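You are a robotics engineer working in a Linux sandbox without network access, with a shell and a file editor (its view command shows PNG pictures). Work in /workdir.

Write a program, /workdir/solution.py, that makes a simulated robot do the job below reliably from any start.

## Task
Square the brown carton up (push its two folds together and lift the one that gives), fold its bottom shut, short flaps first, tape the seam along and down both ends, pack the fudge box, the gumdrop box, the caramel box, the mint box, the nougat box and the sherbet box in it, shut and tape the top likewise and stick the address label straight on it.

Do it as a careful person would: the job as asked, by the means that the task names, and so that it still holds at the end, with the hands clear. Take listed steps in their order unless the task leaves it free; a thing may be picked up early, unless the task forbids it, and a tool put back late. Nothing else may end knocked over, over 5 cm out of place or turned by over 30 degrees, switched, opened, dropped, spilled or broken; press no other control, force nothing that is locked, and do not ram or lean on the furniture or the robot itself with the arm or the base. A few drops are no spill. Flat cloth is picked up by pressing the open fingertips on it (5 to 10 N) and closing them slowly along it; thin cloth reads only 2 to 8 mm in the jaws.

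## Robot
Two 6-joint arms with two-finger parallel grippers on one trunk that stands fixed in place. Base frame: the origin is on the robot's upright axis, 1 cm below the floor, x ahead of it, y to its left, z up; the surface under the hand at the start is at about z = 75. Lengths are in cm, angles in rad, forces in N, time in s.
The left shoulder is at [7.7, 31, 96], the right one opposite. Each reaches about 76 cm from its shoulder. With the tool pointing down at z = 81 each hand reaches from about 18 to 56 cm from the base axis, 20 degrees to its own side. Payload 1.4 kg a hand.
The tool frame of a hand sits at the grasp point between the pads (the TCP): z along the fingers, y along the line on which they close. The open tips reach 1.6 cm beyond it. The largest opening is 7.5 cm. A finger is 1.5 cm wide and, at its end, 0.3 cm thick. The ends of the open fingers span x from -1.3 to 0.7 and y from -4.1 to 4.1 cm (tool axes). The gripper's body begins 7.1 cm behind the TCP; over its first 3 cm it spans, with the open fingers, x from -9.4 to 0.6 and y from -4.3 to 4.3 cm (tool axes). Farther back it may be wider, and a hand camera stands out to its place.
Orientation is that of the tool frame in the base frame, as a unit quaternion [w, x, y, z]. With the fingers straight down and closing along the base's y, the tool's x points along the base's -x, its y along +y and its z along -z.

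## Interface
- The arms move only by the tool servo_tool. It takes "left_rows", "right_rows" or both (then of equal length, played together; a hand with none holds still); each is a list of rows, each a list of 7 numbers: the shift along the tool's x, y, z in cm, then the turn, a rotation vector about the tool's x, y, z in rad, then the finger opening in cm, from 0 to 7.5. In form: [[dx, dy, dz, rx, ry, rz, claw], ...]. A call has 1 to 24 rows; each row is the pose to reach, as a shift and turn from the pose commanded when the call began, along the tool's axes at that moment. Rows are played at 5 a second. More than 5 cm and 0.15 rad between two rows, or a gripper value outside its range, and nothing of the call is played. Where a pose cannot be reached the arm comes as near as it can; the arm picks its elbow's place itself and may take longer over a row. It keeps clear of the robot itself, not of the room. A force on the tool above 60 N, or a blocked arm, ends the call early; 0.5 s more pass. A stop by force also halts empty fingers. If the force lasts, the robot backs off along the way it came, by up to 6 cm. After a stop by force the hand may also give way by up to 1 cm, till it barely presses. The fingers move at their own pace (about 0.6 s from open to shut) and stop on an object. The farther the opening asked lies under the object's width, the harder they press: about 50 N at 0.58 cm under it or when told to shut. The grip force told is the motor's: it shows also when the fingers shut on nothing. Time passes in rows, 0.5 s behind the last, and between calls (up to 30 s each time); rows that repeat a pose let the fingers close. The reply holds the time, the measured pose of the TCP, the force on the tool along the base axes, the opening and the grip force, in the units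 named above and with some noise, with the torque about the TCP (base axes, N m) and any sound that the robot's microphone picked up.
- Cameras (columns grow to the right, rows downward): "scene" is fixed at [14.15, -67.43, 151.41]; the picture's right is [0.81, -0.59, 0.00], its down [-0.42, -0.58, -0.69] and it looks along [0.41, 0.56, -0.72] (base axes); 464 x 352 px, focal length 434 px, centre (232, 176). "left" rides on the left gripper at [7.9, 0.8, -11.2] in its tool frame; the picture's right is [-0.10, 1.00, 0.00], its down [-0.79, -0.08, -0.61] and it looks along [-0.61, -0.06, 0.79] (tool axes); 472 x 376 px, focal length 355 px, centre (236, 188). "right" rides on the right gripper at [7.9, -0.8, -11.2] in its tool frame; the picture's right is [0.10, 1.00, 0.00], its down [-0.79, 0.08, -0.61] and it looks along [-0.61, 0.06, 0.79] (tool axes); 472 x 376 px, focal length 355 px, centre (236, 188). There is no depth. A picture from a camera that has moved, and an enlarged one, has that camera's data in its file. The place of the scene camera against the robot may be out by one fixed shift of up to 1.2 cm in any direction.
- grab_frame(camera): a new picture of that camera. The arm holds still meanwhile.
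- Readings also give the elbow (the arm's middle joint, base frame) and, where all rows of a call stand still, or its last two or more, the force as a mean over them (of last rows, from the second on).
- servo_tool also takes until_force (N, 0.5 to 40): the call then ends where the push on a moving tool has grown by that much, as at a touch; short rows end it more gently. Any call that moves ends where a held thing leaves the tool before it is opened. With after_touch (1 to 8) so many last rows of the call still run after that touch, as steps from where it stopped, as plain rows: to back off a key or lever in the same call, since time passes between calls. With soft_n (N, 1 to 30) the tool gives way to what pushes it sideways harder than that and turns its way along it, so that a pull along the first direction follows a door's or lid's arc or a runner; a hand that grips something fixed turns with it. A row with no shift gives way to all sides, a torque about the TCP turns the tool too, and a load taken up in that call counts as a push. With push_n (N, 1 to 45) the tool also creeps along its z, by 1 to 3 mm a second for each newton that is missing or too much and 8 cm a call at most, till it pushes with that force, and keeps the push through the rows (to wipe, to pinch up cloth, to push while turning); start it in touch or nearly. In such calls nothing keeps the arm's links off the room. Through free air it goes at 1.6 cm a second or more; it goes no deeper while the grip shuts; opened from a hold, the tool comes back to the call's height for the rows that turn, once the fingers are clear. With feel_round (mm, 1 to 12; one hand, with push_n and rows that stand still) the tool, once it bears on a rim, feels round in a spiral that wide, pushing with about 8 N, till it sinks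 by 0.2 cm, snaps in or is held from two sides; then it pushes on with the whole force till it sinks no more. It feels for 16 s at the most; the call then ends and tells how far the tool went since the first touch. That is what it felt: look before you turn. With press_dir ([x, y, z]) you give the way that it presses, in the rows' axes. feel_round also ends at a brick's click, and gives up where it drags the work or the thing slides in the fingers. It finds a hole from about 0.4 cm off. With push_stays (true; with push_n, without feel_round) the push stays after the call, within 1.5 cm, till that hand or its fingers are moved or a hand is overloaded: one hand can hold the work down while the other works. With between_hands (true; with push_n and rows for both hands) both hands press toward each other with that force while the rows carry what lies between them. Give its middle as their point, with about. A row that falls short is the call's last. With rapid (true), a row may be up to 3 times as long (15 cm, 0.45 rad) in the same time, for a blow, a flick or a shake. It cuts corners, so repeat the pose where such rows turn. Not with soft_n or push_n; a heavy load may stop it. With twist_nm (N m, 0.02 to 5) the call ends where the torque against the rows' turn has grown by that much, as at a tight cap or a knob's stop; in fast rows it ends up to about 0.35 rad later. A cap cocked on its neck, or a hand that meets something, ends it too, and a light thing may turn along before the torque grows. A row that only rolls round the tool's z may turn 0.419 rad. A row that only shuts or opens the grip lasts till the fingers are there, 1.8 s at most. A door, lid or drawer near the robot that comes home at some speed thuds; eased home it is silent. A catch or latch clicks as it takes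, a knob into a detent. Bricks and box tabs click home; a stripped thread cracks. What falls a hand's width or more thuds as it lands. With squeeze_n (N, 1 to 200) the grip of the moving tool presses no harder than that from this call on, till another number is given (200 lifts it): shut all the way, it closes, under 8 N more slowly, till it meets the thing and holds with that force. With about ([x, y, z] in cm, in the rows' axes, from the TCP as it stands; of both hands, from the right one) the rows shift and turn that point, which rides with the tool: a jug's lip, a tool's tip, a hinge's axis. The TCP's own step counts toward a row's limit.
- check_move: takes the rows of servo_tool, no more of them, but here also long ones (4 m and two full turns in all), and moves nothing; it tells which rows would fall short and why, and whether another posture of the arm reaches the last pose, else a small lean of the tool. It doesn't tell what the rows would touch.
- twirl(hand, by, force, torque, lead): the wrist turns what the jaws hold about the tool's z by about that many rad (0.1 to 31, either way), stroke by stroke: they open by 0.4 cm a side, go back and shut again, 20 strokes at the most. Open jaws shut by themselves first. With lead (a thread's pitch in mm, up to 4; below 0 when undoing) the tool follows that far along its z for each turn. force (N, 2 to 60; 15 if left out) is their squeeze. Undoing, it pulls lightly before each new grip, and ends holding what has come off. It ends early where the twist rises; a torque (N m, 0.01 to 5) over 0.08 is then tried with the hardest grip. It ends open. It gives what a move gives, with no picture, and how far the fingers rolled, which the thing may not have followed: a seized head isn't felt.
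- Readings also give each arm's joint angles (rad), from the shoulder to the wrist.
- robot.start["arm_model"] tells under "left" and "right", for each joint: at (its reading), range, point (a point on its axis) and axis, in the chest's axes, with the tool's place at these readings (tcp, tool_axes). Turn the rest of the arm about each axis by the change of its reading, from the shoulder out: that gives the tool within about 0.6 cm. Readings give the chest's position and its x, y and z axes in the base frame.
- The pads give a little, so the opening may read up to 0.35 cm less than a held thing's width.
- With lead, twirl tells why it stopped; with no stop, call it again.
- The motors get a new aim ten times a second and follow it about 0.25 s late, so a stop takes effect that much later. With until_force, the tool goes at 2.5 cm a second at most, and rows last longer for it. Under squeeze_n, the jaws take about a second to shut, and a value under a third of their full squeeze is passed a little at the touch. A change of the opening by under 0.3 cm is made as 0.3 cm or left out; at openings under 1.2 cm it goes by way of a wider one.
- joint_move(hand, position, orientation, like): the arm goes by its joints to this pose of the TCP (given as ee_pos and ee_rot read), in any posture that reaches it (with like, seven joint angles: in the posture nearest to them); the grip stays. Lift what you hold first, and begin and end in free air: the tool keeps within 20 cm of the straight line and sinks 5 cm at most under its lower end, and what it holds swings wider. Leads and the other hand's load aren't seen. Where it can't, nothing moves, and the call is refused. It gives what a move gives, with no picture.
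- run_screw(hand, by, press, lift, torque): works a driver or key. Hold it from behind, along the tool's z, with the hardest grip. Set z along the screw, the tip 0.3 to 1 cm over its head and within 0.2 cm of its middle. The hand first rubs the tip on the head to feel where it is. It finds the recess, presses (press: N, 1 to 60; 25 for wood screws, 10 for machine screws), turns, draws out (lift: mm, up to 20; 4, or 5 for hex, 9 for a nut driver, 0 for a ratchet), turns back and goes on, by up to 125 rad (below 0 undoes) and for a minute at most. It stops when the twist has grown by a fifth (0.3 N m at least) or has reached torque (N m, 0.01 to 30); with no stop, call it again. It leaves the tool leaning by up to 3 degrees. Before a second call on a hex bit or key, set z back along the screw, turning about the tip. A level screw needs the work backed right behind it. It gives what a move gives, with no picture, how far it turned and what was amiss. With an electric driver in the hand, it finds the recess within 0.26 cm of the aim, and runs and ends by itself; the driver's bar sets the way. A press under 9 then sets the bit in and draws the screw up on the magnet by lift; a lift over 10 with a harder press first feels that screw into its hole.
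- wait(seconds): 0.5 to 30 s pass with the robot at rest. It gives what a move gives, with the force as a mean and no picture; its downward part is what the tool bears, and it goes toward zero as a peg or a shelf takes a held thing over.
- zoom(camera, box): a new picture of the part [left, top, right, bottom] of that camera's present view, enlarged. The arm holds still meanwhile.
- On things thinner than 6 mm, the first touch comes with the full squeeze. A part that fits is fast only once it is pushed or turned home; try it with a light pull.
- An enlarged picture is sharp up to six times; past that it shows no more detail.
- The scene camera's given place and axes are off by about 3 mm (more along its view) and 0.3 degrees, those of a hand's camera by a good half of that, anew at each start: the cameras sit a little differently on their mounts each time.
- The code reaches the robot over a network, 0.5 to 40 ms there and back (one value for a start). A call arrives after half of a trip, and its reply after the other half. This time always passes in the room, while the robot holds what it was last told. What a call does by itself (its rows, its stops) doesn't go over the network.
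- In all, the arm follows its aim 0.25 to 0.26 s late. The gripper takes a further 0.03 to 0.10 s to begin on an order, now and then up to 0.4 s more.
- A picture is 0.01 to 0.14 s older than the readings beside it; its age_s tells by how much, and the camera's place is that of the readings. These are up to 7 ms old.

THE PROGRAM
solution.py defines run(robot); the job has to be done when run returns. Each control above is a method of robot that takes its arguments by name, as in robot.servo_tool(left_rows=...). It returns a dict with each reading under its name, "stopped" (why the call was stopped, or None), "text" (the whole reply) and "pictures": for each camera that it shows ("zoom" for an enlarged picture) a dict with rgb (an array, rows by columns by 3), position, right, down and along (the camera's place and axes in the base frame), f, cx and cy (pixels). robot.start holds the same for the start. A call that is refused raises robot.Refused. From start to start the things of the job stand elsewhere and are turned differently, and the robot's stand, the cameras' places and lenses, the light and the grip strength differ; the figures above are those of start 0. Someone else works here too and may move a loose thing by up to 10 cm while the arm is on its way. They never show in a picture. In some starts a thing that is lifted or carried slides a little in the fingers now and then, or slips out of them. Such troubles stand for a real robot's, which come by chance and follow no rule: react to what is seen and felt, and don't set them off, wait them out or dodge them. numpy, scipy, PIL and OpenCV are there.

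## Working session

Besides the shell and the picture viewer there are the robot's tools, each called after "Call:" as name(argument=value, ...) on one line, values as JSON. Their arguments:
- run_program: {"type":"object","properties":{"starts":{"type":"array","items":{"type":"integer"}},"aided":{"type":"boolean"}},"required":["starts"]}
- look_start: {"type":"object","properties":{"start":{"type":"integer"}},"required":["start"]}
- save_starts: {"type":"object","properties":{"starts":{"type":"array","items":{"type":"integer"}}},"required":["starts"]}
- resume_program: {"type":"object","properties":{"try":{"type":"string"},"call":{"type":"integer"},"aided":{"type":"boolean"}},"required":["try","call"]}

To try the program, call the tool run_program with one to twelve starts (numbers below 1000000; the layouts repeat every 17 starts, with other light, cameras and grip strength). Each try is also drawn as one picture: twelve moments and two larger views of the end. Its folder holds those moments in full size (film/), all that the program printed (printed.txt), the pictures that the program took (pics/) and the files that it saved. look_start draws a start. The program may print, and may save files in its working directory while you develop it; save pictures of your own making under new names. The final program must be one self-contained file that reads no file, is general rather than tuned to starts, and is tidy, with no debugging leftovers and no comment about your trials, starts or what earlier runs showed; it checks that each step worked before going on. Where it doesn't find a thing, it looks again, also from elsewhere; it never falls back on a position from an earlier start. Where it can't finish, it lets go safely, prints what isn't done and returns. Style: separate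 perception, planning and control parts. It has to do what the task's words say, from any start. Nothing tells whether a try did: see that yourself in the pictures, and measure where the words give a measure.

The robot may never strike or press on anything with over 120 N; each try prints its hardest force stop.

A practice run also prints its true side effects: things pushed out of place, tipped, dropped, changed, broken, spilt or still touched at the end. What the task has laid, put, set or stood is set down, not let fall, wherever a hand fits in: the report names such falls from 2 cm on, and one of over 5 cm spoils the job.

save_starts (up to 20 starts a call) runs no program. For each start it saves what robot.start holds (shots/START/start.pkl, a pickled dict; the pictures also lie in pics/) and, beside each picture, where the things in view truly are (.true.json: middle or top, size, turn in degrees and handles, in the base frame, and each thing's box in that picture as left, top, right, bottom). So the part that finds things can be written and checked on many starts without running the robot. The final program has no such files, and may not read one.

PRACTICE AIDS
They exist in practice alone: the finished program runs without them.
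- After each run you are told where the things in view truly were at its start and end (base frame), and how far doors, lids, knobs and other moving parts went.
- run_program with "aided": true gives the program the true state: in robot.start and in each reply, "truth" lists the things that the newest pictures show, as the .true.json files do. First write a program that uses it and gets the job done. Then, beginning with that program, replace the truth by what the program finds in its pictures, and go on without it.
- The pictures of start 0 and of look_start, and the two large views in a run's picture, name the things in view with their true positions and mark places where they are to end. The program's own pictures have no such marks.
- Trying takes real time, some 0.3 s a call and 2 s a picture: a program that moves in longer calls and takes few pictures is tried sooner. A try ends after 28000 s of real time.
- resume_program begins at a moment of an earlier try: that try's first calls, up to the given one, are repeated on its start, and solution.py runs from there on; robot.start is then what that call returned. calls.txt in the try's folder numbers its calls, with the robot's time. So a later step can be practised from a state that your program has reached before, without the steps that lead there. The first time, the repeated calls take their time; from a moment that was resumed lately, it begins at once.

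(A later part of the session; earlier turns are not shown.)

```bash
cd /workdir && wc -l src/*.py && cat dev.json && ls runs | tail -30
```

```text
   151 src/a_geometry.py
   122 src/b_arm.py
   219 src/c_things.py
   230 src/d_vision.py
   100 src/d_w_calib.py
   223 src/e_find.py
   171 src/f_planning.py
   443 src/g_plans.py
   158 src/h_control.py
   217 src/i_eyes.py
   836 src/j_job.py
   154 src/z_dev.py
  3024 total
{"trace":["roll_over","slide_standing","fold_near_flap","shove_box"]}
084_start12
084_start13
084_start14
084_start15
084_start16
084_start6
084_start7
084_start8
084_start9
085_start1
085_start12
085_start6
086_start1
086_start11
086_start12
086_start3
086_start8
087_start1
087_start11
087_start12
087_start3
088_start1
088_start12
088_start3
089_start1
089_start12
089_start3
090_start6
091_start1
091_start3
```

```bash
cd /workdir && cat src/h_control.py src/b_arm.py
```

```text
# =============================================================================================
# Control: driving the two arms
# =============================================================================================

class Hands:
    """Moves the tools to true poses; the arm models turn these into what the motors should read."""

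    def __init__(self, robot):
        self.robot = robot
        self.reading = dict(robot.start)
        self.ideal = {hand: Arm(hand) for hand in HANDS}
        self.arm = dict(self.ideal)
        self.order = {hand: self.read_pose(hand) for hand in HANDS}
        self.gap = dict.fromkeys(HANDS, OPEN)
        self.load = dict.fromkeys(HANDS)
        self.pinching = dict.fromkeys(HANDS, False)
        self.holding_down = dict.fromkeys(HANDS, False)
        self.adrift = set()

    def call(self, control, **arguments):
        try:
            reply = getattr(self.robot, control)(**arguments)
        except self.robot.Refused as refusal:
            raise Trouble(f'{control} was refused: {refusal}') from refusal
        self.reading.update(reply)
        return reply

    def read_pose(self, hand):
        w, x, y, z = self.reading[f'{hand}_ee_rot']
        return pose(self.reading[f'{hand}_ee_pos'], Rotation.from_quat([x, y, z, w]).as_matrix())

    def joints(self, hand):
        return self.ideal[hand].solve(self.read_pose(hand))[0]

    def ordered_joints(self, hand):
        return self.ideal[hand].solve(self.order[hand])[0]

    def tool(self, hand):
        return self.arm[hand].tool(self.joints(hand))

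    def fingertip(self, hand):
        return apply(self.tool(hand), FINGERTIP)

    def opening(self, hand):
        return self.reading[f'{hand}_finger_gap']

    def holds(self, hand):
        """Whether something thick is still between the shut fingers."""
        self.wait(1)
        return self.opening(hand) > 1

    def busy(self, hand):
        return self.pinching[hand] or self.holding_down[hand]

    def balls(self, hand):
        return self.arm[hand].balls(self.joints(hand), self.opening(hand), self.load[hand])

    def pressing(self, hand, tool, force):
        return self.arm[hand].exerting(tool, (force, FINGERTIP))

    def wait(self, seconds):
        self.call('wait', seconds=seconds)

    def move(self, step=3., turn=0.13, **goals):
        """Straight through the poses given for each hand, by at most `step` and `turn` a row."""
        corners = {hand: [self.order[hand]] for hand in goals}
        for hand, tools in goals.items():
            joints, margins = self.arm[hand].solve(np.reshape(tools, (-1, 4, 4)))
            if margins.min() < -0.08:
                raise Trouble(f'a pose is out of the {hand} arm\'s reach')
            corners[hand] += list(self.ideal[hand].tool(np.clip(joints, *JOINT_RANGE)))
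        paths = {hand: [] for hand in goals}
        for legs in zip(*(zip(poses, poses[1:]) for poses in corners.values())):
            count = 1 + int(max(max(norm(place_of(second) - place_of(first)) / step,
                                    norm(turn_between(first, second)) / turn) for first, second in legs))
            for hand, leg in zip(goals, legs):
                paths[hand] += [blend(*leg, (index + 1) / count) for index in range(count)]
        self.play(paths)

    def insist(self, **goals):
        """A move of open fingers. The robot stops it if card that was between both pads comes free; it then goes on."""
        try:
            self.move(**goals)
        except Trouble as trouble:
            if 'left the tool' not in str(trouble):
                raise
            self.move(**goals)

    def play(self, paths, **options):
        count = len(next(iter(paths.values())))
        for batch in np.array_split(np.arange(count), -(-count // 24)):
            rows = {f'{hand}_rows': [self.row(hand, path[index]) for index in batch] for hand, path in paths.items()}
            reply = self.call('servo_tool', **rows, **options)
            self.adrift.update(hand for hand in HANDS if reply['stopped'] or f'{hand} hand out of reach' in reply['text'])
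            for hand, path in paths.items():
                self.order[hand] = self.read_pose(hand) if reply['stopped'] else path[batch[-1]]
            if reply['stopped']:
                raise Trouble(f'a move was cut short ({reply["stopped"]})')

    def aim_anew(self, hand, order):
        """After a stop or a shortfall, the pose from which the robot counts its rows is not known. This sets it."""
        x, y, z, w = Rotation.from_matrix(order[:3, :3]).as_quat().tolist()
        self.order[hand] = self.read_pose(hand)
        with contextlib.suppress(Trouble):
            if not self.call('joint_move', hand=hand, position=place_of(order).tolist(), orientation=[w, x, y, z])['stopped']:
                self.order[hand] = order
                self.adrift.remove(hand)

    def row(self, hand, target):
        offset = apply(inverse(self.order[hand]), place_of(target))
        return [*offset.tolist(), *turn_between(self.order[hand], target).tolist(), float(self.gap[hand])]

    def grip(self, squeeze=200, **gaps):
        gaps = {hand: gap for hand, gap in gaps.items() if gap != self.gap[hand]}
        if gaps:
            self.gap.update(gaps)
            self.play({hand: [self.order[hand]] for hand in gaps}, squeeze_n=squeeze)

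    def pinch(self, hand):
        self.pinching[hand] = True
        self.grip(**{hand: 0})

    def unpinch(self, hand, clear):
        self.grip(**{hand: PINCH_GAP})
        self.pinching[hand] = False
        self.move(**{hand: clear}, step=2)

    def draw_back(self, hand, distance, way=None):
        """Along the fingers or the given way, as far as the arm can."""
        tool = self.tool(hand)
        tools = pose(np.outer(np.linspace(0, distance, 9), -tool[:3, 2] if way is None else unit(way))) @ tool
        self.move(**{hand: tools[max(0, np.cumprod(self.arm[hand].solve(tools)[1] > -0.02).sum() - 1)]}, step=2)

    def travel(self, hand, goal, room, step=4.5):
        """To a tool pose or a posture, round whatever is in the room."""
        arm = self.arm[hand]
        if goal.ndim == 2:
            goal, margin = arm.solve(goal)
            if margin < -0.03:
                raise Trouble(f'a goal is out of the {hand} arm\'s reach')
        if hand in self.adrift:
            self.aim_anew(hand, self.read_pose(hand))
        start, goal = np.clip([self.ordered_joints(hand), goal], *JOINT_RANGE)
        if np.abs(goal - start).max() < 0.003:
            return
        room = replace(room, balls=self.balls(OTHER[hand]))
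        poses = self.ideal[hand].tool(plan_route(arm, start, goal, room, self.opening(hand), self.load[hand]))
        path = [poses[0]]
        for before, after in zip(poses, poses[1:]):
            if norm(place_of(after) - place_of(path[-1])) > step or norm(turn_between(path[-1], after)) > 0.032 * step:
                path.append(before)
        self.play({hand: path[1:] + [poses[-1]]})
        if hand in self.adrift:
            if norm(place_of(poses[-1] - self.read_pose(hand))) > 4:
                raise Trouble(f'the {hand} arm fell short of its goal')
            self.aim_anew(hand, poses[-1])


# =============================================================================================
# Model of the arms
# =============================================================================================

HANDS = ('left', 'right')
OTHER = {'left': 'right', 'right': 'left'}
SIDE = {'left': -1, 'right': 1}
JOINT_RANGE = np.array([[-2.58, -1.535, 0.035, -1.535, -1.535, -2.059],
                        [2.58, 2.059, 3.054, 1.535, 1.535, 2.059]])
STIFFNESS = np.array([8000, 8000, 8000, 1000, 1000, 1000.])     # N cm per rad
UPPER_ARM, FOREARM, WRIST_LINK, ELBOW_SET = 26.4, 25.22, 7.4, 0.24
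WRIST_TO_TOOL = np.array([4.4, 0, 16.62])
FINGERTIP = np.array([-0.3, 0, 1.6])
OPEN = 7.5
ASIDE = {hand: np.array([-1.1 * SIDE[hand], -0.4, 1.8, 1.1, 0, 0]) for hand in HANDS}
REST = {hand: np.array([-2.05 * SIDE[hand], -0.5, 1.95, 1.1, 0, 0]) for hand in HANDS}
PEDESTAL = Block(shift(2, 0, 85), np.array([15.3, 50, 4]))
TRUNK = Block(shift(-5.5, 0, 135), np.array([4, 4, 45]))

# Balls (x, y, z, radius) in the tool frame that cover the hand and one shut finger.
HAND_BALLS = np.array([[-4.4, 0, -14.5, 3.3], [-4.4, 0, -11.5, 3.3], [-7, 2.6, -8.8, 2.6],
                       [-7, -2.6, -8.8, 2.6], [-1.8, 2.6, -8.8, 2.6], [-1.8, -2.6, -8.8, 2.6],
                       *([out, 0, -12.2, 1.4] for out in (0.5, 2, 3.5, 5, 6.5)), [8.3, 0, -11.7, 2.2]])
FINGER_BALLS = np.array([[-4.5, 1, -5.3, 2], [-1.7, 1, -4, 2], [-1, 0.8, -2, 1.5],
                         [-0.5, 0.5, -0.3, 1], [-0.3, 0.3, 1, 0.7]])
LINK_RADIUS = 3.8


def joint_margin(joints):
    return np.minimum(joints - JOINT_RANGE[0], JOINT_RANGE[1] - joints).min(-1)


def fingertip_at(point, attitude):
    """Tool pose that has the fingertip at the point."""
    return pose(point, attitude[..., :3, :3]) @ pose(-FINGERTIP)


def tip_grip(attitude, way):
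    """Above 0 if a fingertip that presses this way touches with its rubber end."""
    edge, side, end = np.moveaxis(unit(way) @ attitude[..., :3, :3], -1, 0)
    return np.where(end > 0, 1 - np.hypot(edge / np.where(edge > 0, 0.64, 0.45), side / 0.9), -1)


def tip_glide(attitude, way):
    """Above 0 if it touches with its smooth outside, or its smooth edge on the camera's side."""
    edge, side, end = np.moveaxis(unit(way) @ attitude[..., :3, :3], -1, 0)
    return np.minimum(np.maximum(edge - 0.78, np.abs(side) - 0.92), end - 0.22)


def hand_camera(hand):
    """The camera's pose in the tool frame."""
    along, right = unit([-0.61, 0.06 * SIDE[hand], 0.79]), unit([0.1 * SIDE[hand], 1, 0])
    right = unit(right - along * (along @ right))
    return pose([7.9, -0.8 * SIDE[hand], -11.2], np.c_[right, np.cross(along, right), along])


class Arm:
    """Kinematics of one arm, given the errors of its mount and of its joint readings."""

    def __init__(self, hand, mount_error=np.zeros(6), joint_error=np.zeros(6)):
        self.base = shift(6, -30 * SIDE[hand], 96) @ twist(mount_error)
        self.joint_error = np.radians(joint_error)

    def chain(self, joints):
        """Tool pose, and the points shoulder, elbow, wrist, hand root and wrist motor."""
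        q = np.moveaxis(joints + self.joint_error, -1, 0)
        swing = self.base[:3, :3] @ spin(2, q[0])
        shoulder = place_of(self.base) + 2 * swing[..., 0]
        elbow = shoulder + UPPER_ARM * (swing @ spin(1, q[1]))[..., 2]
        wrist = elbow + FOREARM * (swing @ spin(1, q[1] + q[2] - ELBOW_SET))[..., 2]
        link = swing @ spin(1, q[1] + q[2] + q[3])
        root = wrist + WRIST_LINK * link[..., 2]
        axes = link @ spin(0, q[4]) @ spin(2, q[5])
        return pose(root + axes @ WRIST_TO_TOOL, axes), (shoulder, elbow, wrist, root, root - 6.5 * link[..., 0])

    def tool(self, joints):
        return self.chain(joints)[0]

    def solve(self, tool):
        """Joint readings for a tool pose, and the margin to their limits (below 0: out of reach)."""
        local = inverse(self.base) @ tool
        root = apply(local, -WRIST_TO_TOOL)
        swing = np.arctan2(root[..., 1], root[..., 0])
        axes = spin(2, -swing) @ local[..., :3, :3]
        pitch = np.arctan2(axes[..., 0, 2], axes[..., 2, 2]) % (2 * np.pi)
        out = norm(root[..., :2]) - 2 - WRIST_LINK * np.sin(pitch)
        up = root[..., 2] - WRIST_LINK * np.cos(pitch)
        span = np.hypot(out, up)
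        bend = np.arccos(np.clip((span ** 2 - UPPER_ARM ** 2 - FOREARM ** 2) / (2 * UPPER_ARM * FOREARM), -1, 1))
        lean = np.arctan2(out, up) - np.arctan2(FOREARM * np.sin(bend), UPPER_ARM + FOREARM * np.cos(bend))
        joints = np.stack([swing, lean, bend + ELBOW_SET, pitch - lean - bend - ELBOW_SET,
                           -np.arcsin(np.clip(axes[..., 1, 2], -1, 1)),
                           np.arctan2(axes[..., 1, 0], axes[..., 1, 1])], -1) - self.joint_error
        return joints, np.minimum(joint_margin(joints), (UPPER_ARM + FOREARM - span) / 10)

    def balls(self, joints, gap, load=None):
        """Middles and radii of balls that cover the load, arm and hand; the fingertips come last."""
        tool, (shoulder, elbow, wrist, root, motor) = self.chain(joints)
        parts = np.linspace(0.2, 1, 5)
        links = np.stack([shoulder + part * (elbow - shoulder) for part in parts[1:]]
                         + [elbow + part * (wrist - elbow) for part in parts] + [root, motor], -2)
        finger = FINGER_BALLS + [0, gap / 2, 0, 0]
        fingers = np.stack([finger, finger * [1, -1, 1, 1]], 1).reshape(-1, 4)
        local = np.vstack(([] if load is None else [load]) + [HAND_BALLS, fingers])
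        return (np.concatenate([links, apply(tool, local[:, :3])], -2),
                np.r_[np.full(links.shape[-2] - 2, LINK_RADIUS), 3.4, 3.4, local[:, 3]])

    def swept(self, tools, gap=0., load=None):
        """The balls of all these tool poses together."""
        middles, radii = self.balls(self.solve(np.reshape(tools, (-1, 4, 4)))[0], gap, load)
        return middles.reshape(-1, 3), np.tile(radii, len(middles))

    def straining(self, tool, *forces):
        """The joint angles to aim at so that the soft arm, stopped at `tool`, exerts each (force, tool point)."""
        joints = self.solve(tool)[0]
        changes = (self.tool(joints[..., None, :] + 1e-5 * np.eye(6)) - self.tool(joints)[..., None, :, :]) / 1e-5
        return joints + sum(apply(changes, point) @ force for force, point in forces) / STIFFNESS

    def exerting(self, tool, *forces):
        return self.tool(self.straining(tool, *forces))
```

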